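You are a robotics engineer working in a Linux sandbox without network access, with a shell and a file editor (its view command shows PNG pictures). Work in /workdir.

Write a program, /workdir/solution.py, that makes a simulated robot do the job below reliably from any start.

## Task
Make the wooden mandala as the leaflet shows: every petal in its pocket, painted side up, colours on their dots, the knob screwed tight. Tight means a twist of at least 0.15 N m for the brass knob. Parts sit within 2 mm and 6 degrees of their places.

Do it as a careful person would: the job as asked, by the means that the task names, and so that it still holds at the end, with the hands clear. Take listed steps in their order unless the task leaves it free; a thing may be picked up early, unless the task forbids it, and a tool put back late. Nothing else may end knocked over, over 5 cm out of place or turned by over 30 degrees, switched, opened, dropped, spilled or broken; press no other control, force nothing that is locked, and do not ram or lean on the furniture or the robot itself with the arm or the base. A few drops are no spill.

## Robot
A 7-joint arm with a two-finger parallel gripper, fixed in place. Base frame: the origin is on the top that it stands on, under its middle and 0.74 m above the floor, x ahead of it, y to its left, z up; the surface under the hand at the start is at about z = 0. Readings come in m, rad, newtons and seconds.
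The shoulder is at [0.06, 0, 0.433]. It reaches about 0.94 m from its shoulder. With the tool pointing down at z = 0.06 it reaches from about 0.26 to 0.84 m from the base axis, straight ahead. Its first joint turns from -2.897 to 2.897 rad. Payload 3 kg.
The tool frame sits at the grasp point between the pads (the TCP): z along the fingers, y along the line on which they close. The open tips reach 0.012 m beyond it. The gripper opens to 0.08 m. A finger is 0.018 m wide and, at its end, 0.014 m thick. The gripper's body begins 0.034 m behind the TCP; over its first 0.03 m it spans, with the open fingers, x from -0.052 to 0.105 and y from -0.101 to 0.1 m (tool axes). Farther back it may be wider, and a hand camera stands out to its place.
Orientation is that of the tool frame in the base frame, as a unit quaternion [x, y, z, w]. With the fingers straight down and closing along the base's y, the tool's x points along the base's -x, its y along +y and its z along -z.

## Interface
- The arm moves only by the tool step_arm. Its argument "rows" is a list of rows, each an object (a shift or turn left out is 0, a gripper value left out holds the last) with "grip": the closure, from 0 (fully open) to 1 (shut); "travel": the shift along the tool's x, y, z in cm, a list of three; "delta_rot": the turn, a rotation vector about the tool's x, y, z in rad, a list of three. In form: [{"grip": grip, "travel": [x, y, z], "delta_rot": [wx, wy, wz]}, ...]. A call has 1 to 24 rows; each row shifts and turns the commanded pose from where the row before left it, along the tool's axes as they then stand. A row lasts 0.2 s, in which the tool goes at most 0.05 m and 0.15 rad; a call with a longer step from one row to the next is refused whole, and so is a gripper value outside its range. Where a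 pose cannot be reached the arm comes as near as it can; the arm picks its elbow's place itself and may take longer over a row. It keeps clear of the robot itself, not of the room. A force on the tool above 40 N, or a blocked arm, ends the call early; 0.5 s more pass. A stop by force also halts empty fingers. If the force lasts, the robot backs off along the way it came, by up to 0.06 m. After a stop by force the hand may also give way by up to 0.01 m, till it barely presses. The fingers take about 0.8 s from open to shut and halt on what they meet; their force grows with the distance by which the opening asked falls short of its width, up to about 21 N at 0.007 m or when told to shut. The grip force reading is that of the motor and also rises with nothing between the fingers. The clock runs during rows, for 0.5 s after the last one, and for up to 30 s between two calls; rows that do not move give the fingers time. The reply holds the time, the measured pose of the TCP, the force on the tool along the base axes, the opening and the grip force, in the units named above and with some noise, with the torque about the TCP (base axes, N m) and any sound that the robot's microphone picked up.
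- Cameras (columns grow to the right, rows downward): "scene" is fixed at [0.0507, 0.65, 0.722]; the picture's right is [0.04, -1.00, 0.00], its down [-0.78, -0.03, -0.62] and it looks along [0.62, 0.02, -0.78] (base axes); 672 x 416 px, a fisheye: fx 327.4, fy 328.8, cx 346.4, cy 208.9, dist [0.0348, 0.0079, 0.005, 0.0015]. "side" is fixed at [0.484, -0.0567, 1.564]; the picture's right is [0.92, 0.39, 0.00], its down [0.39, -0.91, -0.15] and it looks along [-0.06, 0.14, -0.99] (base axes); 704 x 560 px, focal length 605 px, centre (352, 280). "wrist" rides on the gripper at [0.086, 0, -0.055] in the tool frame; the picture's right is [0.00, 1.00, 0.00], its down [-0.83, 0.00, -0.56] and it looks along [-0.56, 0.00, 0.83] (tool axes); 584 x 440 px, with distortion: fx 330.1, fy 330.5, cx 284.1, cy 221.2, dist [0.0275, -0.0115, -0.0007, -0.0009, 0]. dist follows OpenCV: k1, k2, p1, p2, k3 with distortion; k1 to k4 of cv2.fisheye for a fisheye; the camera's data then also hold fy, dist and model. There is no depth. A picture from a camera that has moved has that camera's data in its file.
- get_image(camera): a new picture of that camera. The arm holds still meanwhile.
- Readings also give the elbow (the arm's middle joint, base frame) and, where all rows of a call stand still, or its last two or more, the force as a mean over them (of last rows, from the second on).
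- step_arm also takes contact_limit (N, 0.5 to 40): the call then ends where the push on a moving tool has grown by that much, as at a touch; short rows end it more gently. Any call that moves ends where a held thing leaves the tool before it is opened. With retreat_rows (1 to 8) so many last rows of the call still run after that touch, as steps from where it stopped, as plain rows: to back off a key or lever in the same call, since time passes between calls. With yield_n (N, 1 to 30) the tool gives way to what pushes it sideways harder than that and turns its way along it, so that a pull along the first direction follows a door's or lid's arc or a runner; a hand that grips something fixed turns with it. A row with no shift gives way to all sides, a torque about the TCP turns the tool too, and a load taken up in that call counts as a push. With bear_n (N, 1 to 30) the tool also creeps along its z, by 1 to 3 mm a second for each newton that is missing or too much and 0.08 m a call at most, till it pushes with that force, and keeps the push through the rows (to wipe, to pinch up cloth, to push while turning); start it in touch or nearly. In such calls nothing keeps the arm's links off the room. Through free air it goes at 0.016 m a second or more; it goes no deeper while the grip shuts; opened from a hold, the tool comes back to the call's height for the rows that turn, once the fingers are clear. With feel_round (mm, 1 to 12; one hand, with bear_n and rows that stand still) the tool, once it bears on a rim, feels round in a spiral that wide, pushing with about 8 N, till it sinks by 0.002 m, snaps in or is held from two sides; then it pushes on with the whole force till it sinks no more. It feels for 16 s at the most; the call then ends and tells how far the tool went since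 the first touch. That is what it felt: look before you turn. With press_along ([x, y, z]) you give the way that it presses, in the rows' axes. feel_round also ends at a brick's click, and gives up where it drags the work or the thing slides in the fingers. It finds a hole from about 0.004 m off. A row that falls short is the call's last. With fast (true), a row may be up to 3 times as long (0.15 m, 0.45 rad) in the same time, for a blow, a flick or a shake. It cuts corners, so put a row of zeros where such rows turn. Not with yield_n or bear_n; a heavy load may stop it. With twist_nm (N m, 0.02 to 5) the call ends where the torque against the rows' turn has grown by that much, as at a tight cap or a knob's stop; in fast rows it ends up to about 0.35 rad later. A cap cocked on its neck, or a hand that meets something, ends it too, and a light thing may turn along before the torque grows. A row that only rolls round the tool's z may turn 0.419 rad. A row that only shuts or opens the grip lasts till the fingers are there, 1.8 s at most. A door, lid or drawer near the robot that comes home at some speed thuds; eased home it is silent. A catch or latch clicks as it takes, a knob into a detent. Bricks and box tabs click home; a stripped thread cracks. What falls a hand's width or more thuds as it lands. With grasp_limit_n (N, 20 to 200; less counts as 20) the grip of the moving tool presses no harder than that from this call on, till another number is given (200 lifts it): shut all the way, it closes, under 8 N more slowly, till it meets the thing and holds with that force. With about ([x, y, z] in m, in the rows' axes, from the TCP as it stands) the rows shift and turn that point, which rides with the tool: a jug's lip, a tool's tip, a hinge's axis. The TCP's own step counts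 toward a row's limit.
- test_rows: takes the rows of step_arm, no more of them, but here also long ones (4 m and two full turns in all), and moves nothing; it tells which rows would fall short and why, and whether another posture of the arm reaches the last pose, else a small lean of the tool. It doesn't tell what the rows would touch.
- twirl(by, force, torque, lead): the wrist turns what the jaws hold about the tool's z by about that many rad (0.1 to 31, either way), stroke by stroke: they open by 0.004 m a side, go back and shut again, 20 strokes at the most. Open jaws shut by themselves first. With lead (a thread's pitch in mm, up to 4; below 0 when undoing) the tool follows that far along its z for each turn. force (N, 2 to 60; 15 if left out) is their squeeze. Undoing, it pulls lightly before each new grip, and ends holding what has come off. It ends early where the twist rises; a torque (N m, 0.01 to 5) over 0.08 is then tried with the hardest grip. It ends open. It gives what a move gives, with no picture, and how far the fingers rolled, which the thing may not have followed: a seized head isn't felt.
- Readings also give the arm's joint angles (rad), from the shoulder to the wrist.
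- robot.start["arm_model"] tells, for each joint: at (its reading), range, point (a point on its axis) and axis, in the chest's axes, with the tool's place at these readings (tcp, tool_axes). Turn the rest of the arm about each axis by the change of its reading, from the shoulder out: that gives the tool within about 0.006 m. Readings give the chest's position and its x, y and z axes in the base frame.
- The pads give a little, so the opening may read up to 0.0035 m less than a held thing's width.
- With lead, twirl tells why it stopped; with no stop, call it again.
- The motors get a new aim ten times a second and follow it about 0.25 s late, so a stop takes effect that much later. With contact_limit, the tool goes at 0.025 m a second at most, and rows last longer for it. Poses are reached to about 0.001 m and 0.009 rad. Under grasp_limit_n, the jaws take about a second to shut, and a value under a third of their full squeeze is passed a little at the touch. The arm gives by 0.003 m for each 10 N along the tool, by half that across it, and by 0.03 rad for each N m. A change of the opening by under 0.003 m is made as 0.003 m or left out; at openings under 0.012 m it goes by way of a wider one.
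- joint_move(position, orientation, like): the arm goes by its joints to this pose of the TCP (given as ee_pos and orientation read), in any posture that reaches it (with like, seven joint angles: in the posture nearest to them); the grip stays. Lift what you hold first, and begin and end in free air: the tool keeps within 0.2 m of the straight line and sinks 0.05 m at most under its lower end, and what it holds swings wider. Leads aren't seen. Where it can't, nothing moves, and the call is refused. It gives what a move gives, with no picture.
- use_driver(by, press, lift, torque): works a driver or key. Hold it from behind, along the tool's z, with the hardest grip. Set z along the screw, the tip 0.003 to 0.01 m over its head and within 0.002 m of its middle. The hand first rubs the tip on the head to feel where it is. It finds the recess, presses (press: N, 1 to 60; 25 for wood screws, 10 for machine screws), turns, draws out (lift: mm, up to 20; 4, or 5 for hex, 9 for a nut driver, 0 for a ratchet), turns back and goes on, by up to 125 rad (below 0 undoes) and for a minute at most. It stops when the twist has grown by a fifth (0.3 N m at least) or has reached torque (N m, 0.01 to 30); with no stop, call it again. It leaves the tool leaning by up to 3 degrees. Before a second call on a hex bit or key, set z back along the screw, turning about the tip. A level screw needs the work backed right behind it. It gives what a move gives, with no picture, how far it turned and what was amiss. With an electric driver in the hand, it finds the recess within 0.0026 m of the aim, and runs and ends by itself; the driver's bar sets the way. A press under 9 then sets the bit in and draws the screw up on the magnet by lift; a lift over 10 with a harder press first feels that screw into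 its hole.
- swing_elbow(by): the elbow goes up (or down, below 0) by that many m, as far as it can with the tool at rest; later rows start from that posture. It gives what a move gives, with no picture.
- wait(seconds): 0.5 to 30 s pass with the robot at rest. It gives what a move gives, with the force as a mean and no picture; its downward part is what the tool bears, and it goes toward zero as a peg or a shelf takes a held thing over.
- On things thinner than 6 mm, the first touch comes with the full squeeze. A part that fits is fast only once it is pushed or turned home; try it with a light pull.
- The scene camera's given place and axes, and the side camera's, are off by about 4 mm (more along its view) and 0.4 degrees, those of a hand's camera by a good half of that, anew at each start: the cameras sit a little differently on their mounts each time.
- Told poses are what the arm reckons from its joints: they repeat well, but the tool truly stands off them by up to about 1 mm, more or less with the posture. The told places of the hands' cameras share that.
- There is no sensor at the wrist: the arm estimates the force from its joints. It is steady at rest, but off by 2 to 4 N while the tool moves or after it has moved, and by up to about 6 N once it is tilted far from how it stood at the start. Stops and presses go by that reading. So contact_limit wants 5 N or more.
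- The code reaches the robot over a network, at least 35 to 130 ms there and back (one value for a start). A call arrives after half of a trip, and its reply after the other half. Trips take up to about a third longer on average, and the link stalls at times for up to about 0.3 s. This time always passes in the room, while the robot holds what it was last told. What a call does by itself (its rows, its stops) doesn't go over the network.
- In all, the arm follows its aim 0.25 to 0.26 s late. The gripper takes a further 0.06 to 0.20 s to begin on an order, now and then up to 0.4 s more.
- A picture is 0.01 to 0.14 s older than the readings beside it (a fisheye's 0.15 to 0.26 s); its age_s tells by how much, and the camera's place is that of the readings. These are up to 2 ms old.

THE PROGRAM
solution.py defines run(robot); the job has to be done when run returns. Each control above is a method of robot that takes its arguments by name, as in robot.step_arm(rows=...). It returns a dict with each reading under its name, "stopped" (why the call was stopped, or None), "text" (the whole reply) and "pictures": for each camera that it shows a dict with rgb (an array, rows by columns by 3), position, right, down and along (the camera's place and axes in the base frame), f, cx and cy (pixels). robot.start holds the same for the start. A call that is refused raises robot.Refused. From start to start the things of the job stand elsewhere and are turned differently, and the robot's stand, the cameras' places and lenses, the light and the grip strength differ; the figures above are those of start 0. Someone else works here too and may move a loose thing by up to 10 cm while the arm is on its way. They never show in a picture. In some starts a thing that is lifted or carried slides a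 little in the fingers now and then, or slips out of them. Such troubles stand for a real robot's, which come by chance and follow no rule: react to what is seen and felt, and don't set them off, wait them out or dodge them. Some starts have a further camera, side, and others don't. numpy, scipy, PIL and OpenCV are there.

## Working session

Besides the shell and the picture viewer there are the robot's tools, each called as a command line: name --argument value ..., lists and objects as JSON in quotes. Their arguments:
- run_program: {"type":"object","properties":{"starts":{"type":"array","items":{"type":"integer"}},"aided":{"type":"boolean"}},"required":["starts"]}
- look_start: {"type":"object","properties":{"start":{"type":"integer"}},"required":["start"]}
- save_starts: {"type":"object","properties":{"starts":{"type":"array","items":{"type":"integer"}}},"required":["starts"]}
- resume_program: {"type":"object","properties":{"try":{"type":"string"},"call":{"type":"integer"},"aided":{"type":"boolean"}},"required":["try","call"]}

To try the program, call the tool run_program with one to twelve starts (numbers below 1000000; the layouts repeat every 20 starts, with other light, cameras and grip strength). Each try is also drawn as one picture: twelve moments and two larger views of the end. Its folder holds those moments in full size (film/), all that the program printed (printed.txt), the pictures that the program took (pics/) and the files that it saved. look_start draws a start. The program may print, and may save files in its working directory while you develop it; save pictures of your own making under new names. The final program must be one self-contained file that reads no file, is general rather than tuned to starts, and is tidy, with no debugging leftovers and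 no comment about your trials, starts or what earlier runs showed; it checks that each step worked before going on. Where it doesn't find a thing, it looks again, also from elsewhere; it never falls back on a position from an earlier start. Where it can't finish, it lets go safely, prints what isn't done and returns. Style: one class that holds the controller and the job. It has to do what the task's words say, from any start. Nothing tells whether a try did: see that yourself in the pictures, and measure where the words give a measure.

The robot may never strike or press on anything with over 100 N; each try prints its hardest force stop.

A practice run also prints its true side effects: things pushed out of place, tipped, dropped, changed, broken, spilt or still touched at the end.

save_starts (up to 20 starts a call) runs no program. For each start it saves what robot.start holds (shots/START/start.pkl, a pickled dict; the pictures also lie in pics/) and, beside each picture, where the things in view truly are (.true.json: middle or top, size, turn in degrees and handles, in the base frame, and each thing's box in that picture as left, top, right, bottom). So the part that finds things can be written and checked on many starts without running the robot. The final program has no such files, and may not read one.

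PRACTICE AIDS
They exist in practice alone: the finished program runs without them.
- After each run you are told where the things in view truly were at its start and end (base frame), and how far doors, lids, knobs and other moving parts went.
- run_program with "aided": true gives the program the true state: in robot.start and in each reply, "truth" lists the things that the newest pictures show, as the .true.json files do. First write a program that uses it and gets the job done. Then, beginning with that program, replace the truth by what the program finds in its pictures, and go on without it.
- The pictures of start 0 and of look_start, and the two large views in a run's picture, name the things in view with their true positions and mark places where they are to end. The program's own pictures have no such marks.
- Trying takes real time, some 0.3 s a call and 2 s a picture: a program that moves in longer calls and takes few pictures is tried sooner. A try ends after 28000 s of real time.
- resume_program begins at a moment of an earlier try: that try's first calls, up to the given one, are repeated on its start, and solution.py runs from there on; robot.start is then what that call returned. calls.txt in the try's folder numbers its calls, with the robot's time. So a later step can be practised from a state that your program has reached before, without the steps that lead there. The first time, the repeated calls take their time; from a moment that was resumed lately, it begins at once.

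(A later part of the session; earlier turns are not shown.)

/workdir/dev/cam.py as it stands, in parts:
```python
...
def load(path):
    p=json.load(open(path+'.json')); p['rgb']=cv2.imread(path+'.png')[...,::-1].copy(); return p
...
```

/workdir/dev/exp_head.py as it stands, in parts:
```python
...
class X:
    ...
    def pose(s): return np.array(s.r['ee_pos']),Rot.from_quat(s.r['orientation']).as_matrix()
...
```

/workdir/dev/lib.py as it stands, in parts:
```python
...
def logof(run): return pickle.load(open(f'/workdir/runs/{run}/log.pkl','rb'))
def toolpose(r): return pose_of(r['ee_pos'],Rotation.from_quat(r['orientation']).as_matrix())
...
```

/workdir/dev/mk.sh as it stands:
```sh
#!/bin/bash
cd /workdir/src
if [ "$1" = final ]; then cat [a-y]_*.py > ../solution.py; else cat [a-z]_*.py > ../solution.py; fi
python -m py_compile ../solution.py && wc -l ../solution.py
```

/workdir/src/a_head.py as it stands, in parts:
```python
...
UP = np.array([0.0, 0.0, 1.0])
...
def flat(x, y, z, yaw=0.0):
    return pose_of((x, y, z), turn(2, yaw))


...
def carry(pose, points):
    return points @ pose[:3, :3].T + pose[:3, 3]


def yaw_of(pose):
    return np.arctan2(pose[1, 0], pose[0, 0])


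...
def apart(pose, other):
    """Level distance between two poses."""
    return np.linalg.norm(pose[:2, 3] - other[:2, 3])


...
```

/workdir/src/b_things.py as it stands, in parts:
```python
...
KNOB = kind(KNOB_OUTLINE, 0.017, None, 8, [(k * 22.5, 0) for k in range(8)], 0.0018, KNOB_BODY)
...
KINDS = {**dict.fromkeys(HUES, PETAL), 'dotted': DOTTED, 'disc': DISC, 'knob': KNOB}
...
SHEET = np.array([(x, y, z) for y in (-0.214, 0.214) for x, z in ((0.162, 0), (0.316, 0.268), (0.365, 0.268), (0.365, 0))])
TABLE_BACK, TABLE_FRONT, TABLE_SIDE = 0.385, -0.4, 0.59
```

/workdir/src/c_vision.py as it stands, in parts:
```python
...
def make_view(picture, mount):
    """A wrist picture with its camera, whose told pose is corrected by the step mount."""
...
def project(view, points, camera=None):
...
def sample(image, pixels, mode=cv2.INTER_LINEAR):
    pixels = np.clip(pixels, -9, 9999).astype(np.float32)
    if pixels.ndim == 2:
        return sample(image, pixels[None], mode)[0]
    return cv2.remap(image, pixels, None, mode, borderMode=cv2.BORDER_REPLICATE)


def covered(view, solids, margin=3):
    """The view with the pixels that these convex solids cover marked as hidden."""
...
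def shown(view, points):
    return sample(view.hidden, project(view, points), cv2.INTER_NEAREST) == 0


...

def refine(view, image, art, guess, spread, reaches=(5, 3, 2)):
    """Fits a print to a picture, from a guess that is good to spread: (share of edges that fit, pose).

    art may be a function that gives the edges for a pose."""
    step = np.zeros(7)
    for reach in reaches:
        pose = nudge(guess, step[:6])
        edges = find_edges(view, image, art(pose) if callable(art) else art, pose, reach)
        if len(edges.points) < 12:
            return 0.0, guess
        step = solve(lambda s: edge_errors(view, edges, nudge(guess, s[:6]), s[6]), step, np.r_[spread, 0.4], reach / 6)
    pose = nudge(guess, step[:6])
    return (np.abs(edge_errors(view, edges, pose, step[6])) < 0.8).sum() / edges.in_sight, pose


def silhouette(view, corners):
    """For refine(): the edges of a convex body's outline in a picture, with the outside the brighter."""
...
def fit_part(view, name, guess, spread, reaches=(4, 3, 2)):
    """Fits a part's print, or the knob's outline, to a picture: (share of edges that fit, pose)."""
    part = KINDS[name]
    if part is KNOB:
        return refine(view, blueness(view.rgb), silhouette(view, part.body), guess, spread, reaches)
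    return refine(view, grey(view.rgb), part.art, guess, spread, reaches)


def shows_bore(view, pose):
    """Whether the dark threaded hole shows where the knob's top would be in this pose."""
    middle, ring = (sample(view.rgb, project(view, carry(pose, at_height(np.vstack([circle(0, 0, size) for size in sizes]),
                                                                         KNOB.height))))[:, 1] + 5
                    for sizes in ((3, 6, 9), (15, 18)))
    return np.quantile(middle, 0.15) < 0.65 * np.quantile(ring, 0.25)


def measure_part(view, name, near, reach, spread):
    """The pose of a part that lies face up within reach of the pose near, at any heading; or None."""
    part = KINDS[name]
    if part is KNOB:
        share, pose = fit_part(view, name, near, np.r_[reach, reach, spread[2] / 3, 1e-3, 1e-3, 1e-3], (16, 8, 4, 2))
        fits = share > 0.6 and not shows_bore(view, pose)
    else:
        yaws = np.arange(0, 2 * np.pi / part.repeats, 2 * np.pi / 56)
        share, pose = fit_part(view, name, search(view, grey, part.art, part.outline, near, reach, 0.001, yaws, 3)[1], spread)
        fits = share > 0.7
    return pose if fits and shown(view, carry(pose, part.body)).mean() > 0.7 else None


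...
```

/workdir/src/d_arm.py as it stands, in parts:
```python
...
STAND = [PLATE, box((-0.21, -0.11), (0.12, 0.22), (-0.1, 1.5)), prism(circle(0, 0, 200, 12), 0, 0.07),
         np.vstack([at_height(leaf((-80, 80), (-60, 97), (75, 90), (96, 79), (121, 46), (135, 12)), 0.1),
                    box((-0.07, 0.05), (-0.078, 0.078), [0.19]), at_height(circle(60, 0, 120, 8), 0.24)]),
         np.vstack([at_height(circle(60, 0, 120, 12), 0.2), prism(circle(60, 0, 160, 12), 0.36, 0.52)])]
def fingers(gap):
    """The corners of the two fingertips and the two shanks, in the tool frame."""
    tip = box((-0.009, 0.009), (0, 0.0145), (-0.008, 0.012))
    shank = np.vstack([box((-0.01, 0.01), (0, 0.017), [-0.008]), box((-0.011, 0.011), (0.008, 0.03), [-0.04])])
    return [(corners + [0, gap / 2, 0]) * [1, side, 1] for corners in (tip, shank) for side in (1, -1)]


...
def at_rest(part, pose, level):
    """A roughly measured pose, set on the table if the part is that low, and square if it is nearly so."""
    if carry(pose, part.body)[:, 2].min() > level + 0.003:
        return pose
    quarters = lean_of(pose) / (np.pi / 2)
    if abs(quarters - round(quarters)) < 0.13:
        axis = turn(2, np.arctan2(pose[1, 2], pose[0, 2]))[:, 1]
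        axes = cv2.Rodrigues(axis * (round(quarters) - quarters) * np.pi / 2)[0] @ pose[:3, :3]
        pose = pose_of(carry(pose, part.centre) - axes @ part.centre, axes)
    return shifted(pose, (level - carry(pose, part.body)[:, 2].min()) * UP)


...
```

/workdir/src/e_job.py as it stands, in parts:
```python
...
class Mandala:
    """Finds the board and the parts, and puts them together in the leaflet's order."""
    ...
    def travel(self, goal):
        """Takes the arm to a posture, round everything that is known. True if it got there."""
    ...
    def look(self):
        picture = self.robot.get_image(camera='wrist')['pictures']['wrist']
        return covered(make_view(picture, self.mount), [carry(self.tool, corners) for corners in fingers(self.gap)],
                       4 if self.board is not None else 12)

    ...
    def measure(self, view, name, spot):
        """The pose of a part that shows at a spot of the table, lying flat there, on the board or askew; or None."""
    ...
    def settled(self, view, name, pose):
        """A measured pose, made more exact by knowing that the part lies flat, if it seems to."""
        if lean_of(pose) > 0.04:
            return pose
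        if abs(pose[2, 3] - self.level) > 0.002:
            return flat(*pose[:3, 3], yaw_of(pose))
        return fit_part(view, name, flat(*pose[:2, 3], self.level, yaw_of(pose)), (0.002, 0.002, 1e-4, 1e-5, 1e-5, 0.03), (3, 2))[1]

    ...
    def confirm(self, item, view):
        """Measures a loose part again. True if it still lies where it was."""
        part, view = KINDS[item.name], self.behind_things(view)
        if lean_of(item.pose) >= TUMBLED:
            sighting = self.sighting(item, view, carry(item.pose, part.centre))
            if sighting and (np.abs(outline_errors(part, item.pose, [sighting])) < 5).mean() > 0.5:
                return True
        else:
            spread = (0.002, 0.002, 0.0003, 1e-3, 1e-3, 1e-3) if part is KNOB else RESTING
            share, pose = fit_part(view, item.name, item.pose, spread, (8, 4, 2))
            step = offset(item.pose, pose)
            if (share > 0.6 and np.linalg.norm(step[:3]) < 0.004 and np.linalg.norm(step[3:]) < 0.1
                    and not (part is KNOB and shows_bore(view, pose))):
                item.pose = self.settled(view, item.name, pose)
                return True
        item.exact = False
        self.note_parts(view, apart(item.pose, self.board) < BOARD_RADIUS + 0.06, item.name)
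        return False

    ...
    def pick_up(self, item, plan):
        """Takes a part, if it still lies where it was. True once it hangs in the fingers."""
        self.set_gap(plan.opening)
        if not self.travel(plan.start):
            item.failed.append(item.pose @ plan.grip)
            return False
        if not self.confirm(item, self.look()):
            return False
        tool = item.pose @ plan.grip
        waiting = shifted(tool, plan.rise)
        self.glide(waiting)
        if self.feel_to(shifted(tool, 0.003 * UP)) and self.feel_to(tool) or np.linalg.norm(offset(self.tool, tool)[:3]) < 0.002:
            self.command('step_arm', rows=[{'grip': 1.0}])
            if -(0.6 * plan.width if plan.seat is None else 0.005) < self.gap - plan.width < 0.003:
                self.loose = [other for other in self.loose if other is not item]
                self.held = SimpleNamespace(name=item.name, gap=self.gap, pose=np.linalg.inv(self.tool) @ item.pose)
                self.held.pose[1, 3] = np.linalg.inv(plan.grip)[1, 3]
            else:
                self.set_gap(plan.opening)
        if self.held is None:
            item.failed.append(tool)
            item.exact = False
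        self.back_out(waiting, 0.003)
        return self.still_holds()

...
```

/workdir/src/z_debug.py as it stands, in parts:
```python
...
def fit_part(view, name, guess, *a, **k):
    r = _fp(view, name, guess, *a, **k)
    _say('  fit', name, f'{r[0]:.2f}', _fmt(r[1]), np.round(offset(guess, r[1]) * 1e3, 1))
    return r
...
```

View /workdir/v/a.png

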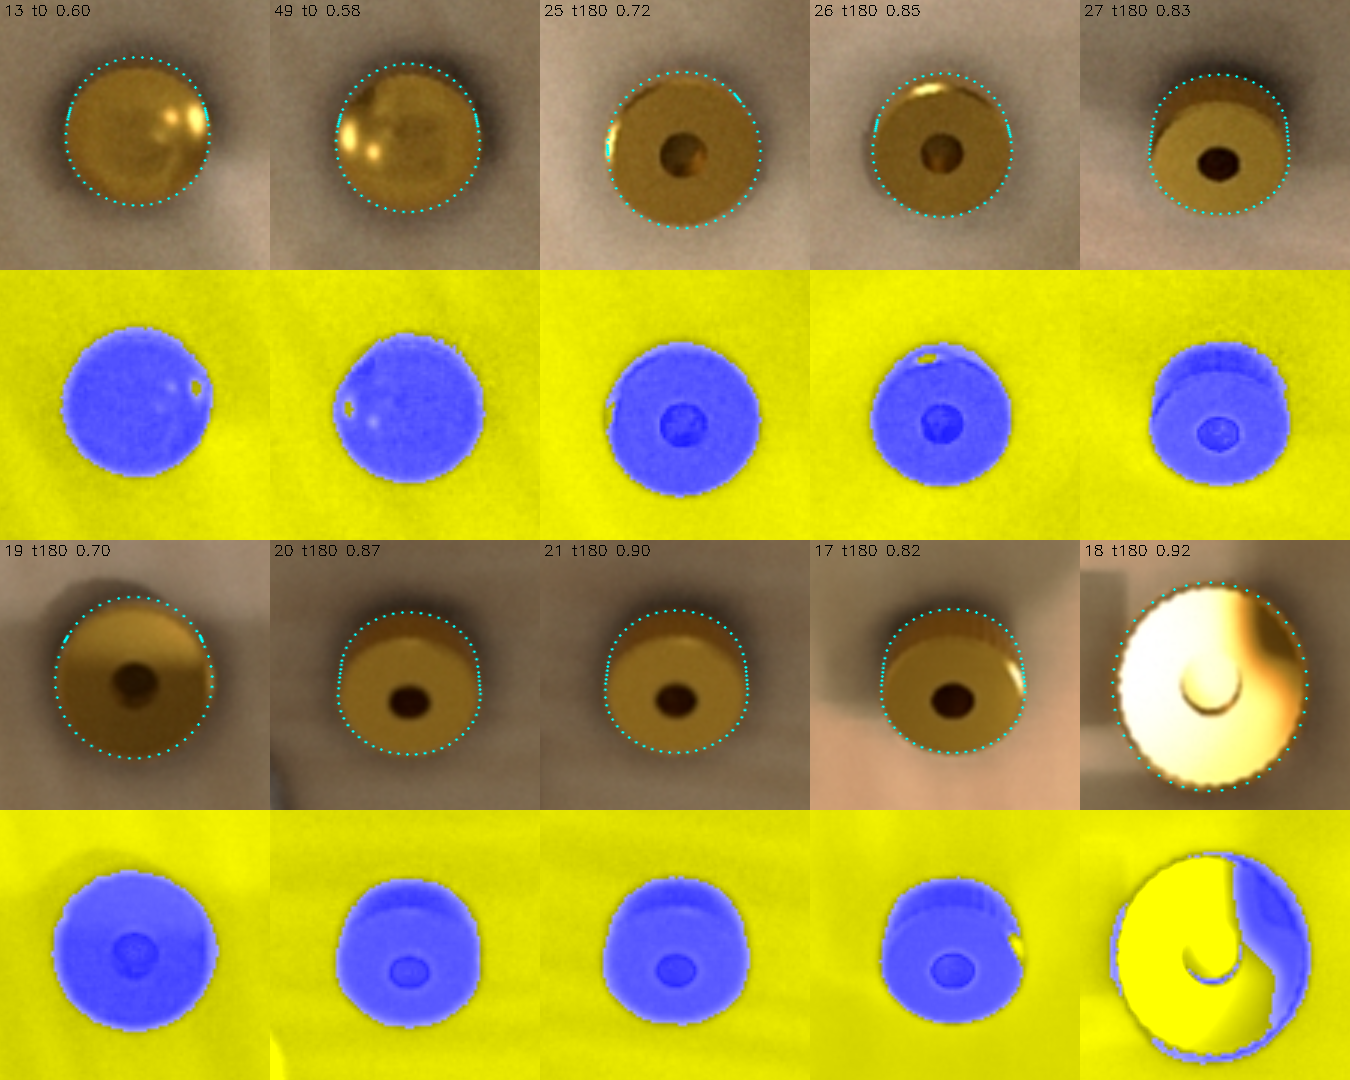

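```bash
cd /workdir; python - <<'E'
def sub(f,a,b,n=1):
    s=open(f).read(); assert s.count(a)==n,(f,a,s.count(a)); open(f,'w').write(s.replace(a,b))
V,A,J,H,Z='src/c_vision.py','src/d_arm.py','src/e_job.py','src/a_head.py','src/z_debug.py'
sub(V,"def refine(view, image, art, guess, spread, reaches=(5, 3, 2)):","def refine(view, image, art, guess, spread, reaches, tolerance=0.8):")
sub(V,"step[6])) < 0.8).sum()","step[6])) < tolerance).sum()")
sub(V,"silhouette(view, part.body), guess, spread, reaches)","silhouette(view, part.body), guess, spread, reaches, 1.3)")
sub(A,"[:, 2].min() > level + 0.003:\n        return pose","[:, 2].min() > level + LOWEST_PERCH:\n        return pose")
sub('src/b_things.py',"TABLE_BACK, TABLE_FRONT, TABLE_SIDE = 0.385, -0.4, 0.59\n","TABLE_BACK, TABLE_FRONT, TABLE_SIDE = 0.385, -0.4, 0.59\nLOWEST_PERCH = 0.009    # nothing on the table is lower than this, so a part that seems to lie lower lies on the table\n")
sub(J,'''        if abs(pose[2, 3] - self.level) > 0.002:
            return flat(*pose[:3, 3], yaw_of(pose))
        return fit_part(view, name, flat(*pose[:2, 3], self.level, yaw_of(pose)), (0.002, 0.002, 1e-4, 1e-5, 1e-5, 0.03), (3, 2))[1]''',
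'''        height = pose[2, 3] - self.level
        if height > LOWEST_PERCH:
            return flat(*pose[:3, 3], yaw_of(pose))
        ray = pose[:3, 3] + KINDS[name].height * UP - view.camera[:3, 3]
        guess = flat(*(pose[:3, 3] - ray * height / ray[2]), yaw_of(pose))
        return fit_part(view, name, guess, (0.002, 0.002, 1e-4, 1e-5, 1e-5, 0.03), (3, 2))[1]''')
sub(J,'''        if not self.travel(plan.start):
            item.failed.append(item.pose @ plan.grip)
            return False
        if not self.confirm(item, self.look()):
            return False
        tool = item.pose @ plan.grip
''','''        tool = item.pose @ plan.grip
        if not self.travel(plan.start) or not self.confirm(item, self.look()):
            item.failed.append(tool)
            return False
        tool = item.pose @ plan.grip
''')
E
dev/mk.sh; cat > dev/k9.py <<'E'
from lib import *
res={}
for run in sorted(glob.glob('/workdir/runs/0[12]*_start*/log.pkl')):
    run=run.split('/')[-2]
    if int(run[:3]) not in (18,25,26,28): continue
    try: L=logof(run); st=pickle.load(open(f'/workdir/runs/{run}/state.pkl','rb'))
    except Exception as e: continue
    class R: start={'ee_pos':[0,0,0],'orientation':[0,1,0,0]}
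    j=Mandala(R); j.level=st['level']; j.board=st['board']
    for k,(n,r,p,t) in enumerate(L):
        t=t['things'] if isinstance(t,dict) else t
        t=[x for x in t or [] if 'knob' in x['name']]
        if not t: continue
        t=t[0]; c=np.array(t['centre'])
        v=make_view(p,st['mount'])
        if np.linalg.norm(c-v.camera[:3,3])>0.3 or c[2]>0.016: continue
        v=covered(v,[carry(toolpose(r),f) for f in fingers(r['finger_gap'])]+STAND+[carry(st['table'],SHEET)],4)
        if not shown(v,c+KNOB.body).all(): continue
        p=j.measure(v,'knob',flat(*c[:2]+[.003,-.002],j.level))
        res.setdefault((run,'up' if t['tilt']==0 else 'tumbled'),[]).append('-' if p is None else f'{apart(p,flat(*c))*1e3:.1f}/{p[2,3]*1e3:.0f}')
for k,v in res.items(): print(k,' '.join(v))
E
cd dev; python k9.py
```

```text
1787 ../solution.py
('018_start40', 'up') 1.7/0 1.6/0
('018_start41', 'up') 1.0/-0 1.4/-0
('018_start42', 'up') 0.7/0 0.6/0 0.9/0 0.2/0 0.4/0
('018_start43', 'up') 0.6/-0 0.8/-0 0.7/-0 0.3/-0 0.4/-0
('018_start44', 'up') 0.6/-0 1.3/-0 0.4/-0 1.0/-0
('018_start46', 'up') 1.7/-0 1.0/-0 1.4/-0 1.8/-0 1.3/-0 0.5/-0 0.8/-0
('018_start47', 'up') 0.4/0 1.0/0 1.3/0 0.5/0 0.3/0
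('018_start48', 'up') 1.0/-0 2.0/-0 1.0/-0 1.1/-0
('018_start49', 'up') 0.7/-0 0.6/-0
('018_start50', 'up') 1.5/0 0.8/0 0.1/0 0.7/0
('018_start52', 'up') 1.4/-0 1.2/-0 0.2/-0
('018_start53', 'up') 1.1/0 1.2/0
('025_start60', 'up') 1.3/0
('026_start66', 'up') 0.8/-0 0.9/-0
('026_start66', 'tumbled') - - - 5.3/-0 - - - - - - - - - 2.5/-0 3.0/-0 10.0/-0 - - - - - - - - - 9.9/-0 - - - - - - - - - - 7.9/-0 - - - - - - - -
('026_start75', 'up') 0.4/-0 0.1/-0
('026_start75', 'tumbled') - - - - - - - - - - - - - 12.4/-0 - - - - - - - - - - - 7.5/-0 - - - - - 12.0/-0 - - - - - - - - - - 6.1/-0 -
('028_start60', 'up') 1.7/0 1.0/0 1.0/0 0.8/0 1.5/0 0.5/0
('028_start60', 'tumbled') - - - 2.0/0 - - - 1.9/0 - - - - - - - - - - - 9.8/0 - - 2.2/0 15.5/0
('028_start66', 'up') 0.6/-0 0.6/-0 0.7/-0 0.1/-0 0.2/-0 0.4/-0 0.5/-0 0.3/-0 0.3/-0
('028_start66', 'tumbled') - - - 8.7/-0 - - - - - - - - - - - - - - - - - - - - - - - 9.5/-0 - - - 15.6/-0
('028_start75', 'up') 0.6/0 0.4/0 0.4/0 0.7/0 1.2/0 0.7/0 0.9/0
('028_start75', 'tumbled') - - - 7.3/0 - - - 8.1/0 - - - - - - - - - - - 9.7/0 - - - 9.1/0 - - - - - 2.1/0 - -
```

```bash
cd /workdir; cat > dev/k10.py <<'E'
from lib import *
import lib
lib.shows_bore=lambda v,p: False
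rows=[]; ims=[]
grid=np.array([(x,y,0.0145) for x in np.arange(-9,9.1,1)/1e3 for y in np.arange(-9,9.1,1)/1e3])
for run in sorted(glob.glob('/workdir/runs/0[12]*_start*/log.pkl')):
    run=run.split('/')[-2]
    if int(run[:3]) not in (16,17,18,25,26,28): continue
    try: L=logof(run); st=pickle.load(open(f'/workdir/runs/{run}/state.pkl','rb'))
    except Exception as e: continue
    class R: start={'ee_pos':[0,0,0],'orientation':[0,1,0,0]}
    j=Mandala(R); j.level=st['level']; j.board=st['board']
    for k,(n,r,p,t) in enumerate(L):
        t=t['things'] if isinstance(t,dict) else t
        t=[x for x in t or [] if 'knob' in x['name']]
        if not t: continue
        t=t[0]; c=np.array(t['centre'])
        v=make_view(p,st['mount'])
        if np.linalg.norm(c-v.camera[:3,3])>0.3 or c[2]>0.016: continue
        v=covered(v,[carry(toolpose(r),f) for f in fingers(r['finger_gap'])]+STAND+[carry(st['table'],SHEET)],4)
        if not shown(v,c+KNOB.body).all(): continue
        p=j.measure(v,'knob',flat(*c[:2]+[.003,-.002],j.level))
        if p is None: continue
        s=fit_part(v,'knob',p,(.002,.002,3e-4,1e-3,1e-3,1e-3),(3,2))[0]
        out=[]
        for rad in (.007,.009):
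            g=sample(v.rgb,project(v,carry(p,grid[np.hypot(grid[:,0],grid[:,1])<rad+1e-4])))[:,1]+5
            out.append(np.quantile(g,.04)/np.quantile(g,.4))
        rows.append((t['tilt'],s,*out,np.linalg.norm(c-v.camera[:3,3])))
rows=np.array(rows)
for name,m in (('up',rows[:,0]==0),('side',(rows[:,0]>0)&(rows[:,0]<170)),('down',rows[:,0]>=170)):
    print(name,m.sum())
    for i in (1,2,3): print('  ',np.round(np.quantile(rows[m,i],[0,.03,.1,.25,.5,.75,.9,.97,1]),2))
print(np.round(rows[(rows[:,0]>0)&(rows[:,3]>.55)],2))
E
cd dev; python k10.py
```

```text
up 76
   [0.79 0.81 0.9  0.93 0.98 1.   1.   1.   1.  ]
   [0.69 0.71 0.79 0.84 0.89 0.93 0.94 0.95 0.96]
   [0.65 0.69 0.76 0.82 0.88 0.9  0.93 0.94 0.95]
side 14
   [0.59 0.6  0.61 0.61 0.63 0.68 0.73 0.74 0.75]
   [0.49 0.55 0.65 0.71 0.89 0.95 0.96 0.97 0.97]
   [0.47 0.54 0.65 0.73 0.84 0.93 0.95 0.96 0.97]
down 102
   [0.52 0.58 0.64 0.78 0.88 0.93 0.97 1.   1.  ]
   [0.06 0.07 0.1  0.17 0.23 0.42 0.48 0.54 0.67]
   [0.07 0.08 0.11 0.14 0.19 0.4  0.45 0.49 0.69]
[[ 90.     0.62   0.97   0.97   0.11]
 [ 90.     0.75   0.66   0.65   0.2 ]
 [ 90.     0.73   0.65   0.65   0.2 ]
 [ 90.     0.59   0.95   0.89   0.11]
 [ 90.     0.63   0.97   0.95   0.11]
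 [ 90.     0.63   0.94   0.89   0.2 ]
 [ 90.     0.68   0.9    0.85   0.11]
 [ 90.     0.61   0.96   0.95   0.11]
 [ 90.     0.72   0.86   0.84   0.12]
 [180.     0.54   0.66   0.6    0.16]
 [180.     0.52   0.67   0.69   0.16]
 [ 90.     0.62   0.68   0.7    0.2 ]
 [ 90.     0.68   0.81   0.82   0.11]
 [ 90.     0.61   0.88   0.83   0.11]
 [ 90.     0.61   0.95   0.95   0.11]]
```

```bash
cd /workdir; python - <<'E'
def sub(f,a,b,n=1):
    s=open(f).read(); assert s.count(a)==n,(f,a,s.count(a)); open(f,'w').write(s.replace(a,b))
V,A,J,H,Z='src/c_vision.py','src/d_arm.py','src/e_job.py','src/a_head.py','src/z_debug.py'
sub(V,"fits = share > 0.6 and not","fits = share > 0.76 and not")
sub(J,'''            if (share > 0.6 and np.linalg.norm(step[:3]) < 0.004 and np.linalg.norm(step[3:]) < 0.1
                    and not (part is KNOB and shows_bore(view, pose))):
''','''            fits = share > 0.72 and not shows_bore(view, pose) if part is KNOB else share > 0.6
            if fits and np.linalg.norm(step[:3]) < 0.004 and np.linalg.norm(step[3:]) < 0.1:
''')
E
dev/mk.sh; ls dev/EXP.py
```

```text
1787 ../solution.py
ls: cannot access 'dev/EXP.py': No such file or directory
```

run_program --starts '[105,111,113,114,115,116,117,118,119,102]'

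```text
start 105: the program crashed; ended at 573 s after 423 calls; force stops 0; side effects: none; picture: runs/029_start105/film.png
truly, at the start (base frame, m): red petal middle [0.338, 0.402, 0.008], turned -25.0 degrees; orange petal middle [0.228, -0.043, 0.008], turned -115.0 degrees; yellow petal middle [0.601, 0.448, 0.008], turned 82.0 degrees; green petal middle [0.327, -0.038, 0.008], turned -5.0 degrees; blue petal middle [0.214, 0.624, 0.008], turned -89.0 degrees; purple petal middle [0.567, -0.109, 0.008], turned -157.0 degrees; pink petal middle [0.355, 0.566, 0.008], turned 103.0 degrees; dotted petal middle [0.245, 0.542, 0.01], turned 16.0 degrees; dotted petal middle [0.314, -0.15, 0.01], turned 138.0 degrees; dotted petal middle [0.232, 0.449, 0.01], turned 35.0 degrees; dotted petal middle [0.178, -0.195, 0.01], turned 18.0 degrees; dotted petal middle [0.485, 0.527, 0.01], turned -130.0 degrees; dotted petal middle [0.404, -0.102, 0.01], turned -98.0 degrees; dotted petal middle [0.356, 0.485, 0.01], turned 77.0 degrees; scalloped disc middle [0.382, -0.259, 0.006], turned -99.0 degrees; brass knob middle [0.493, -0.201, 0.009], turned 149.0 degrees
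truly, at the end (base frame, m): red petal middle [0.403, 0.17, 0.025], turned 0.0 degrees; orange petal middle [0.364, 0.092, 0.025], turned -52.0 degrees; yellow petal middle [0.28, 0.073, 0.025], turned -103.0 degrees; green petal middle [0.211, 0.126, 0.025], turned -154.0 degrees; blue petal middle [0.212, 0.213, 0.025], turned 155.0 degrees; purple petal middle [0.28, 0.268, 0.025], turned 103.0 degrees; pink petal middle [0.364, 0.248, 0.025], turned 52.0 degrees; dotted petal middle [0.272, 0.132, 0.027], turned -129.0 degrees; dotted petal middle [0.253, 0.17, 0.027], turned -179.0 degrees; dotted petal middle [0.346, 0.149, 0.027], turned -26.0 degrees; dotted petal middle [0.271, 0.208, 0.027], turned 129.0 degrees; dotted petal middle [0.312, 0.123, 0.027], turned -77.0 degrees; dotted petal middle [0.346, 0.191, 0.027], turned 26.0 degrees; dotted petal middle [0.313, 0.217, 0.027], turned 77.0 degrees; scalloped disc middle [0.382, -0.259, 0.006], turned -99.0 degrees; brass knob middle [0.493, -0.201, 0.009], turned 149.0 degrees
Traceback (most recent call last):
  File "solution.py", line 1783, in run
    else: job.run()
          ~~~~~~~^^
  File "solution.py", line 1685, in run
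    self.build()
    ~~~~~~~~~~^^
  File "solution.py", line 1680, in build
    if KINDS[names[0]] in (PETAL, DOTTED):
       ^^^^^^^^^^^^^^^^^^^^^^^^^^^^^^^^^^
ValueError: The truth value of an array with more than one element is ambiguous. Use a.any() or a.all()

start 111: the program crashed; ended at 591 s after 432 calls; force stops 0; side effects: none; picture: runs/029_start111/film.png
truly, at the start (base frame, m): red petal middle [0.219, 0.298, 0.008], turned -137.0 degrees; orange petal middle [0.547, -0.221, 0.008], turned 52.0 degrees; yellow petal middle [0.1, 0.257, 0.008], turned -96.0 degrees; green petal middle [0.355, -0.122, 0.008], turned -106.0 degrees; blue petal middle [0.506, 0.367, 0.008], turned 133.0 degrees; purple petal middle [0.076, -0.148, 0.008], turned 30.0 degrees; pink petal middle [0.322, 0.296, 0.008], turned -10.0 degrees; dotted petal middle [0.407, 0.386, 0.01], turned -106.0 degrees; dotted petal middle [0.256, -0.16, 0.01], turned 13.0 degrees; dotted petal middle [0.286, 0.473, 0.01], turned 96.0 degrees; dotted petal middle [0.222, -0.292, 0.01], turned 29.0 degrees; dotted petal middle [0.236, 0.438, 0.01], turned 105.0 degrees; dotted petal middle [0.348, -0.198, 0.01], turned -22.0 degrees; dotted petal middle [0.153, 0.497, 0.01], turned -93.0 degrees; scalloped disc middle [0.401, -0.299, 0.006], turned 93.0 degrees; brass knob middle [0.311, -0.298, 0.009], turned 168.0 degrees
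truly, at the end (base frame, m): red petal middle [0.403, 0.07, 0.025], turned 0.0 degrees; orange petal middle [0.364, -0.008, 0.025], turned -51.0 degrees; yellow petal middle [0.279, -0.028, 0.025], turned -103.0 degrees; green petal middle [0.212, 0.026, 0.025], turned -154.0 degrees; blue petal middle [0.212, 0.114, 0.025], turned 154.0 degrees; purple petal middle [0.28, 0.168, 0.025], turned 103.0 degrees; pink petal middle [0.364, 0.148, 0.025], turned 52.0 degrees; dotted petal middle [0.313, 0.022, 0.027], turned -77.0 degrees; dotted petal middle [0.271, 0.108, 0.027], turned 129.0 degrees; dotted petal middle [0.313, 0.117, 0.027], turned 77.0 degrees; dotted petal middle [0.253, 0.07, 0.027], turned 180.0 degrees; dotted petal middle [0.346, 0.049, 0.027], turned -26.0 degrees; dotted petal middle [0.271, 0.031, 0.027], turned -129.0 degrees; dotted petal middle [0.346, 0.091, 0.027], turned 26.0 degrees; scalloped disc middle [0.401, -0.299, 0.006], turned 93.0 degrees; brass knob middle [0.311, -0.298, 0.009], turned 168.0 degrees
Traceback (most recent call last):
  File "solution.py", line 1783, in run
    else: job.run()
          ~~~~~~~^^
  File "solution.py", line 1685, in run
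    self.build()
    ~~~~~~~~~~^^
  File "solution.py", line 1680, in build
    if KINDS[names[0]] in (PETAL, DOTTED):
       ^^^^^^^^^^^^^^^^^^^^^^^^^^^^^^^^^^
ValueError: The truth value of an array with more than one element is ambiguous. Use a.any() or a.all()

start 113: the program crashed; ended at 588 s after 449 calls; force stops 0; side effects: none; picture: runs/029_start113/film.png
truly, at the start (base frame, m): red petal middle [0.103, 0.274, 0.008], turned 149.0 degrees; orange petal middle [0.497, -0.248, 0.008], turned 63.0 degrees; yellow petal middle [0.416, 0.579, 0.008], turned -128.0 degrees; green petal middle [0.509, -0.097, 0.008], turned 121.0 degrees; blue petal middle [0.47, 0.477, 0.008], turned 51.0 degrees; purple petal middle [0.396, -0.247, 0.008], turned -130.0 degrees; pink petal middle [0.324, 0.38, 0.008], turned 35.0 degrees; dotted petal middle [0.124, 0.63, 0.01], turned -155.0 degrees; dotted petal middle [0.215, -0.029, 0.01], turned -17.0 degrees; dotted petal middle [0.234, 0.432, 0.01], turned -27.0 degrees; dotted petal middle [0.283, -0.195, 0.01], turned -36.0 degrees; dotted petal middle [0.282, 0.506, 0.01], turned -85.0 degrees; dotted petal middle [0.397, -0.007, 0.01], turned 10.0 degrees; dotted petal middle [0.371, 0.472, 0.01], turned 142.0 degrees; scalloped disc middle [0.331, -0.094, 0.006], turned -2.0 degrees; brass knob middle [0.222, -0.116, 0.009], turned 96.0 degrees
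truly, at the end (base frame, m): red petal middle [0.402, 0.17, 0.025], turned 0.0 degrees; orange petal middle [0.364, 0.092, 0.025], turned -52.0 degrees; yellow petal middle [0.28, 0.071, 0.025], turned -103.0 degrees; green petal middle [0.212, 0.127, 0.025], turned -154.0 degrees; blue petal middle [0.212, 0.214, 0.025], turned 154.0 degrees; purple petal middle [0.279, 0.268, 0.025], turned 103.0 degrees; pink petal middle [0.365, 0.248, 0.025], turned 52.0 degrees; dotted petal middle [0.313, 0.122, 0.027], turned -77.0 degrees; dotted petal middle [0.272, 0.208, 0.027], turned 129.0 degrees; dotted petal middle [0.346, 0.191, 0.027], turned 26.0 degrees; dotted petal middle [0.346, 0.149, 0.027], turned -25.0 degrees; dotted petal middle [0.271, 0.132, 0.027], turned -129.0 degrees; dotted petal middle [0.253, 0.17, 0.027], turned 180.0 degrees; dotted petal middle [0.313, 0.217, 0.027], turned 77.0 degrees; scalloped disc middle [0.331, -0.094, 0.006], turned -2.0 degrees; brass knob middle [0.222, -0.116, 0.009], turned 96.0 degrees
Traceback (most recent call last):
  File "solution.py", line 1783, in run
    else: job.run()
          ~~~~~~~^^
  File "solution.py", line 1685, in run
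    self.build()
    ~~~~~~~~~~^^
  File "solution.py", line 1680, in build
    if KINDS[names[0]] in (PETAL, DOTTED):
       ^^^^^^^^^^^^^^^^^^^^^^^^^^^^^^^^^^
ValueError: The truth value of an array with more than one element is ambiguous. Use a.any() or a.all()

start 114: the program crashed; ended at 538 s after 379 calls; force stops 0; side effects: none; picture: runs/029_start114/film.png
truly, at the start (base frame, m): red petal middle [0.027, 0.366, 0.008], turned -103.0 degrees; orange petal middle [0.298, -0.083, 0.008], turned -19.0 degrees; yellow petal middle [0.218, 0.493, 0.008], turned -132.0 degrees; green petal middle [0.397, 0.06, 0.008], turned 167.0 degrees; blue petal middle [0.416, 0.673, 0.008], turned 144.0 degrees; purple petal middle [0.199, -0.05, 0.008], turned 22.0 degrees; pink petal middle [0.311, 0.481, 0.008], turned 5.0 degrees; dotted petal middle [0.23, 0.601, 0.01], turned -75.0 degrees; dotted petal middle [0.428, -0.065, 0.01], turned -84.0 degrees; dotted petal middle [0.12, 0.588, 0.01], turned 155.0 degrees; dotted petal middle [0.242, -0.179, 0.01], turned -75.0 degrees; dotted petal middle [0.482, 0.55, 0.01], turned 1.0 degrees; dotted petal middle [0.481, -0.025, 0.01], turned -86.0 degrees; dotted petal middle [0.415, 0.455, 0.01], turned -116.0 degrees; scalloped disc middle [0.502, -0.122, 0.006], turned -66.0 degrees; brass knob middle [0.355, -0.013, 0.009], turned -139.0 degrees
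truly, at the end (base frame, m): red petal middle [0.402, 0.27, 0.025], turned 0.0 degrees; orange petal middle [0.365, 0.192, 0.025], turned -51.0 degrees; yellow petal middle [0.28, 0.172, 0.025], turned -103.0 degrees; green petal middle [0.212, 0.226, 0.025], turned -154.0 degrees; blue petal middle [0.211, 0.314, 0.025], turned 154.0 degrees; purple petal middle [0.28, 0.368, 0.025], turned 102.0 degrees; pink petal middle [0.364, 0.348, 0.025], turned 51.0 degrees; dotted petal middle [0.313, 0.223, 0.027], turned -77.0 degrees; dotted petal middle [0.346, 0.248, 0.027], turned -26.0 degrees; dotted petal middle [0.271, 0.309, 0.027], turned 129.0 degrees; dotted petal middle [0.313, 0.317, 0.027], turned 77.0 degrees; dotted petal middle [0.271, 0.231, 0.027], turned -128.0 degrees; dotted petal middle [0.346, 0.291, 0.027], turned 26.0 degrees; dotted petal middle [0.253, 0.27, 0.027], turned 179.0 degrees; scalloped disc middle [0.502, -0.122, 0.006], turned -66.0 degrees; brass knob middle [0.355, -0.013, 0.009], turned -139.0 degrees
Traceback (most recent call last):
  File "solution.py", line 1783, in run
    else: job.run()
          ~~~~~~~^^
  File "solution.py", line 1685, in run
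    self.build()
    ~~~~~~~~~~^^
  File "solution.py", line 1680, in build
    if KINDS[names[0]] in (PETAL, DOTTED):
       ^^^^^^^^^^^^^^^^^^^^^^^^^^^^^^^^^^
ValueError: The truth value of an array with more than one element is ambiguous. Use a.any() or a.all()

start 115: the program crashed; ended at 519 s after 357 calls; force stops 0; side effects: none; picture: runs/029_start115/film.png
truly, at the start (base frame, m): red petal middle [0.327, 0.37, 0.008], turned 162.0 degrees; orange petal middle [0.391, -0.306, 0.008], turned 0.0 degrees; yellow petal middle [0.494, 0.342, 0.008], turned -90.0 degrees; green petal middle [0.403, -0.164, 0.008], turned 156.0 degrees; blue petal middle [0.417, 0.275, 0.008], turned 82.0 degrees; purple petal middle [0.345, -0.377, 0.008], turned -13.0 degrees; pink petal middle [0.22, 0.373, 0.008], turned -19.0 degrees; dotted petal middle [0.407, 0.514, 0.01], turned -175.0 degrees; dotted petal middle [0.313, -0.124, 0.01], turned 20.0 degrees; dotted petal middle [0.26, 0.521, 0.01], turned 98.0 degrees; dotted petal middle [0.126, -0.197, 0.01], turned -25.0 degrees; dotted petal middle [0.325, 0.456, 0.01], turned 3.0 degrees; dotted petal middle [0.6, -0.247, 0.01], turned -159.0 degrees; dotted petal middle [0.172, 0.489, 0.01], turned 127.0 degrees; scalloped disc middle [0.519, -0.225, 0.006], turned 94.0 degrees; brass knob middle [0.251, -0.163, 0.009], turned 6.0 degrees
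truly, at the end (base frame, m): red petal middle [0.403, 0.071, 0.025], turned 0.0 degrees; orange petal middle [0.365, -0.008, 0.025], turned -52.0 degrees; yellow petal middle [0.28, -0.028, 0.025], turned -103.0 degrees; green petal middle [0.211, 0.027, 0.025], turned -155.0 degrees; blue petal middle [0.212, 0.114, 0.025], turned 154.0 degrees; purple petal middle [0.279, 0.168, 0.025], turned 103.0 degrees; pink petal middle [0.365, 0.149, 0.025], turned 51.0 degrees; dotted petal middle [0.313, 0.022, 0.027], turned -78.0 degrees; dotted petal middle [0.272, 0.108, 0.027], turned 129.0 degrees; dotted petal middle [0.253, 0.07, 0.027], turned 180.0 degrees; dotted petal middle [0.347, 0.091, 0.027], turned 26.0 degrees; dotted petal middle [0.271, 0.032, 0.027], turned -129.0 degrees; dotted petal middle [0.313, 0.118, 0.027], turned 77.0 degrees; dotted petal middle [0.346, 0.049, 0.027], turned -26.0 degrees; scalloped disc middle [0.519, -0.225, 0.006], turned 94.0 degrees; brass knob middle [0.251, -0.163, 0.009], turned 6.0 degrees
Traceback (most recent call last):
  File "solution.py", line 1783, in run
    else: job.run()
          ~~~~~~~^^
  File "solution.py", line 1685, in run
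    self.build()
    ~~~~~~~~~~^^
  File "solution.py", line 1680, in build
    if KINDS[names[0]] in (PETAL, DOTTED):
       ^^^^^^^^^^^^^^^^^^^^^^^^^^^^^^^^^^
ValueError: The truth value of an array with more than one element is ambiguous. Use a.any() or a.all()

start 116: the program crashed; ended at 540 s after 393 calls; force stops 0; side effects: none; picture: runs/029_start116/film.png
truly, at the start (base frame, m): red petal middle [0.02, 0.275, 0.008], turned 39.0 degrees; orange petal middle [0.287, -0.348, 0.008], turned 141.0 degrees; yellow petal middle [0.378, 0.404, 0.008], turned -110.0 degrees; green petal middle [0.388, -0.132, 0.008], turned -68.0 degrees; blue petal middle [0.254, 0.454, 0.008], turned -164.0 degrees; purple petal middle [0.108, -0.15, 0.008], turned 28.0 degrees; pink petal middle [0.387, 0.286, 0.008], turned -122.0 degrees; dotted petal middle [0.22, 0.264, 0.01], turned 118.0 degrees; dotted petal middle [0.463, -0.248, 0.01], turned -123.0 degrees; dotted petal middle [0.054, 0.371, 0.01], turned -74.0 degrees; dotted petal middle [0.173, -0.241, 0.01], turned 7.0 degrees; dotted petal middle [0.262, 0.341, 0.01], turned -156.0 degrees; dotted petal middle [0.244, -0.126, 0.01], turned 110.0 degrees; dotted petal middle [0.17, 0.564, 0.01], turned 119.0 degrees; scalloped disc middle [0.37, -0.232, 0.006], turned -167.0 degrees; brass knob middle [0.571, -0.246, 0.009], turned 135.0 degrees
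truly, at the end (base frame, m): red petal middle [0.402, 0.07, 0.025], turned 0.0 degrees; orange petal middle [0.365, -0.008, 0.025], turned -51.0 degrees; yellow petal middle [0.279, -0.028, 0.025], turned -103.0 degrees; green petal middle [0.212, 0.027, 0.025], turned -154.0 degrees; blue petal middle [0.211, 0.114, 0.025], turned 155.0 degrees; purple petal middle [0.279, 0.168, 0.025], turned 103.0 degrees; pink petal middle [0.364, 0.148, 0.025], turned 51.0 degrees; dotted petal middle [0.313, 0.118, 0.027], turned 77.0 degrees; dotted petal middle [0.346, 0.048, 0.027], turned -25.0 degrees; dotted petal middle [0.313, 0.022, 0.027], turned -77.0 degrees; dotted petal middle [0.271, 0.108, 0.027], turned 129.0 degrees; dotted petal middle [0.271, 0.032, 0.027], turned -128.0 degrees; dotted petal middle [0.254, 0.07, 0.027], turned -180.0 degrees; dotted petal middle [0.346, 0.092, 0.027], turned 25.0 degrees; scalloped disc middle [0.37, -0.232, 0.006], turned -167.0 degrees; brass knob middle [0.571, -0.246, 0.009], turned 135.0 degrees
Traceback (most recent call last):
  File "solution.py", line 1783, in run
    else: job.run()
          ~~~~~~~^^
  File "solution.py", line 1685, in run
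    self.build()
    ~~~~~~~~~~^^
  File "solution.py", line 1680, in build
    if KINDS[names[0]] in (PETAL, DOTTED):
       ^^^^^^^^^^^^^^^^^^^^^^^^^^^^^^^^^^
ValueError: The truth value of an array with more than one element is ambiguous. Use a.any() or a.all()

start 117: the program crashed; ended at 539 s after 396 calls; force stops 0; side effects: none; picture: runs/029_start117/film.png
truly, at the start (base frame, m): red petal middle [0.682, 0.198, 0.008], turned 93.0 degrees; orange petal middle [0.223, -0.312, 0.008], turned -44.0 degrees; yellow petal middle [0.255, 0.209, 0.008], turned 74.0 degrees; green petal middle [0.145, -0.488, 0.008], turned -70.0 degrees; blue petal middle [0.403, 0.121, 0.008], turned 23.0 degrees; purple petal middle [0.008, -0.169, 0.008], turned -79.0 degrees; pink petal middle [0.477, 0.058, 0.008], turned 125.0 degrees; dotted petal middle [0.541, 0.139, 0.01], turned -102.0 degrees; dotted petal middle [0.122, -0.165, 0.01], turned 39.0 degrees; dotted petal middle [0.412, 0.322, 0.01], turned 86.0 degrees; dotted petal middle [-0.047, -0.392, 0.01], turned 44.0 degrees; dotted petal middle [0.568, -0.023, 0.01], turned -37.0 degrees; dotted petal middle [0.259, -0.428, 0.01], turned -117.0 degrees; dotted petal middle [0.682, -0.043, 0.01], turned 36.0 degrees; scalloped disc middle [0.176, -0.399, 0.006], turned -27.0 degrees; brass knob middle [0.254, -0.554, 0.009], turned -146.0 degrees
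truly, at the end (base frame, m): red petal middle [0.404, -0.164, 0.025], turned -45.0 degrees; orange petal middle [0.322, -0.193, 0.025], turned -97.0 degrees; yellow petal middle [0.249, -0.147, 0.025], turned -148.0 degrees; green petal middle [0.239, -0.06, 0.025], turned 161.0 degrees; blue petal middle [0.3, 0.002, 0.025], turned 109.0 degrees; purple petal middle [0.387, -0.009, 0.025], turned 58.0 degrees; pink petal middle [0.434, -0.082, 0.025], turned 7.0 degrees; dotted petal middle [0.299, -0.059, 0.027], turned 134.0 degrees; dotted petal middle [0.285, -0.099, 0.027], turned -173.0 degrees; dotted petal middle [0.308, -0.134, 0.027], turned -122.0 degrees; dotted petal middle [0.34, -0.044, 0.027], turned 84.0 degrees; dotted petal middle [0.35, -0.14, 0.027], turned -71.0 degrees; dotted petal middle [0.38, -0.109, 0.027], turned -19.0 degrees; dotted petal middle [0.375, -0.067, 0.027], turned 32.0 degrees; scalloped disc middle [0.176, -0.399, 0.006], turned -27.0 degrees; brass knob middle [0.254, -0.554, 0.009], turned -146.0 degrees
Traceback (most recent call last):
  File "solution.py", line 1783, in run
    else: job.run()
          ~~~~~~~^^
  File "solution.py", line 1685, in run
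    self.build()
    ~~~~~~~~~~^^
  File "solution.py", line 1680, in build
    if KINDS[names[0]] in (PETAL, DOTTED):
       ^^^^^^^^^^^^^^^^^^^^^^^^^^^^^^^^^^
ValueError: The truth value of an array with more than one element is ambiguous. Use a.any() or a.all()

start 118: the program ran to its end; ended at 1060 s after 1301 calls; force stops 0; side effects: none; picture: runs/029_start118/film.png
truly, at the start (base frame, m): red petal middle [0.501, 0.235, 0.008], turned -72.0 degrees; orange petal middle [0.117, -0.204, 0.008], turned -42.0 degrees; yellow petal middle [0.586, 0.306, 0.008], turned -109.0 degrees; green petal middle [0.317, -0.143, 0.008], turned -124.0 degrees; blue petal middle [0.757, 0.164, 0.008], turned 60.0 degrees; purple petal middle [0.186, -0.015, 0.008], turned -56.0 degrees; pink petal middle [0.677, 0.203, 0.008], turned 79.0 degrees; dotted petal middle [0.363, 0.298, 0.01], turned 89.0 degrees; dotted petal middle [0.347, -0.252, 0.01], turned -155.0 degrees; dotted petal middle [0.59, 0.161, 0.01], turned -146.0 degrees; dotted petal middle [0.238, -0.248, 0.01], turned 167.0 degrees; dotted petal middle [0.641, 0.125, 0.01], turned -29.0 degrees; dotted petal middle [0.307, -0.358, 0.01], turned -60.0 degrees; dotted petal middle [0.55, 0.422, 0.01], turned -33.0 degrees; scalloped disc middle [0.216, -0.419, 0.006], turned -138.0 degrees; brass knob middle [0.25, -0.173, 0.009], turned 117.0 degrees
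truly, at the end (base frame, m): red petal middle [0.475, -0.023, 0.025], turned -45.0 degrees; orange petal middle [0.393, -0.051, 0.025], turned -97.0 degrees; yellow petal middle [0.319, -0.005, 0.025], turned -148.0 degrees; green petal middle [0.31, 0.081, 0.025], turned 161.0 degrees; blue petal middle [0.372, 0.143, 0.025], turned 110.0 degrees; purple petal middle [0.186, -0.015, 0.008], turned -56.0 degrees; pink petal middle [0.504, 0.059, 0.025], turned 7.0 degrees; dotted petal middle [0.363, 0.298, 0.01], turned 89.0 degrees; dotted petal middle [0.347, -0.252, 0.01], turned -155.0 degrees; dotted petal middle [0.59, 0.161, 0.01], turned -146.0 degrees; dotted petal middle [0.238, -0.248, 0.01], turned 167.0 degrees; dotted petal middle [0.641, 0.125, 0.01], turned -29.0 degrees; dotted petal middle [0.307, -0.358, 0.01], turned -60.0 degrees; dotted petal middle [0.55, 0.422, 0.01], turned -33.0 degrees; scalloped disc middle [0.216, -0.419, 0.006], turned -138.0 degrees; brass knob middle [0.25, -0.173, 0.009], turned 117.0 degrees
CAP

start 119: the program crashed; ended at 512 s after 368 calls; force stops 0; side effects: none; picture: runs/029_start119/film.png
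truly, at the start (base frame, m): red petal middle [0.639, -0.46, 0.008], turned -92.0 degrees; orange petal middle [0.024, -0.254, 0.008], turned -94.0 degrees; yellow petal middle [0.657, -0.388, 0.008], turned 1.0 degrees; green petal middle [0.115, -0.486, 0.008], turned 104.0 degrees; blue petal middle [0.575, -0.245, 0.008], turned 76.0 degrees; purple petal middle [0.14, -0.161, 0.008], turned -126.0 degrees; pink petal middle [0.671, -0.245, 0.008], turned 153.0 degrees; dotted petal middle [0.769, -0.145, 0.01], turned -106.0 degrees; dotted petal middle [0.193, -0.244, 0.01], turned 83.0 degrees; dotted petal middle [0.568, -0.325, 0.01], turned -17.0 degrees; dotted petal middle [-0.051, -0.213, 0.01], turned 132.0 degrees; dotted petal middle [0.616, -0.138, 0.01], turned 45.0 degrees; dotted petal middle [0.142, -0.298, 0.01], turned -100.0 degrees; dotted petal middle [0.763, -0.396, 0.01], turned 174.0 degrees; scalloped disc middle [-0.044, -0.533, 0.006], turned -52.0 degrees; brass knob middle [0.041, -0.613, 0.009], turned -10.0 degrees
truly, at the end (base frame, m): red petal middle [0.37, -0.403, 0.025], turned -90.0 degrees; orange petal middle [0.292, -0.364, 0.025], turned -142.0 degrees; yellow petal middle [0.272, -0.28, 0.025], turned 167.0 degrees; green petal middle [0.326, -0.212, 0.025], turned 116.0 degrees; blue petal middle [0.414, -0.212, 0.025], turned 64.0 degrees; purple petal middle [0.468, -0.28, 0.025], turned 13.0 degrees; pink petal middle [0.448, -0.365, 0.025], turned -38.0 degrees; dotted petal middle [0.322, -0.313, 0.027], turned -167.0 degrees; dotted petal middle [0.332, -0.272, 0.027], turned 141.0 degrees; dotted petal middle [0.37, -0.253, 0.027], turned 90.0 degrees; dotted petal middle [0.418, -0.313, 0.027],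 turned -13.0 degrees; dotted petal middle [0.408, -0.271, 0.027], turned 39.0 degrees; dotted petal middle [0.391, -0.346, 0.027], turned -65.0 degrees; dotted petal middle [0.349, -0.346, 0.027], turned -116.0 degrees; scalloped disc middle [-0.044, -0.533, 0.006], turned -52.0 degrees; brass knob middle [0.041, -0.613, 0.009], turned -10.0 degrees
Traceback (most recent call last):
  File "solution.py", line 1783, in run
    else: job.run()
          ~~~~~~~^^
  File "solution.py", line 1685, in run
    self.build()
    ~~~~~~~~~~^^
  File "solution.py", line 1680, in build
    if KINDS[names[0]] in (PETAL, DOTTED):
       ^^^^^^^^^^^^^^^^^^^^^^^^^^^^^^^^^^
ValueError: The truth value of an array with more than one element is ambiguous. Use a.any() or a.all()

start 102: the program ran to its end; ended at 1575 s after 1295 calls; force stops 0; side effects: none; picture: runs/029_start102/film.png
truly, at the start (base frame, m): red petal middle [0.374, 0.018, 0.008], turned -143.0 degrees; orange petal middle [0.013, -0.203, 0.008], turned -134.0 degrees; yellow petal middle [0.654, -0.11, 0.008], turned -102.0 degrees; green petal middle [0.181, -0.288, 0.008], turned -65.0 degrees; blue petal middle [0.715, -0.45, 0.008], turned -115.0 degrees; purple petal middle [0.185, 0.0, 0.008], turned -108.0 degrees; pink petal middle [0.743, -0.13, 0.008], turned 13.0 degrees; dotted petal middle [0.716, 0.017, 0.01], turned -4.0 degrees; dotted petal middle [0.161, -0.13, 0.01], turned -52.0 degrees; dotted petal middle [0.848, -0.155, 0.01], turned -16.0 degrees; dotted petal middle [0.101, -0.221, 0.01], turned 133.0 degrees; dotted petal middle [0.846, -0.283, 0.01], turned -128.0 degrees; dotted petal middle [0.002, -0.441, 0.01], turned -86.0 degrees; dotted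 petal middle [0.565, -0.217, 0.01], turned -29.0 degrees; scalloped disc middle [-0.051, -0.308, 0.006], turned -161.0 degrees; brass knob middle [0.091, -0.456, 0.009], turned 141.0 degrees
truly, at the end (base frame, m): red petal middle [0.371, -0.303, 0.025], turned -90.0 degrees; orange petal middle [0.292, -0.265, 0.025], turned -141.0 degrees; yellow petal middle [0.272, -0.18, 0.025], turned 168.0 degrees; green petal middle [0.327, -0.111, 0.025], turned 116.0 degrees; blue petal middle [0.413, -0.111, 0.025], turned 64.0 degrees; purple petal middle [0.18, -0.002, 0.008], turned 176.0 degrees; pink petal middle [0.448, -0.265, 0.025], turned -39.0 degrees; dotted petal middle [0.716, 0.017, 0.01], turned -4.0 degrees; dotted petal middle [0.161, -0.13, 0.01], turned -52.0 degrees; dotted petal middle [0.848, -0.155, 0.01], turned -16.0 degrees; dotted petal middle [0.101, -0.221, 0.01], turned 133.0 degrees; dotted petal middle [0.846, -0.283, 0.01], turned -128.0 degrees; dotted petal middle [0.002, -0.441, 0.01], turned -86.0 degrees; dotted petal middle [0.565, -0.217, 0.01], turned -29.0 degrees; scalloped disc middle [-0.051, -0.308, 0.006], turned -161.0 degrees; brass knob middle [0.091, -0.456, 0.009], turned 141.0 degrees
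Not done; still to be fitted: purple, dotted, dotted, dotted, dotted, dotted, dotted, dotted, disc, knob
```

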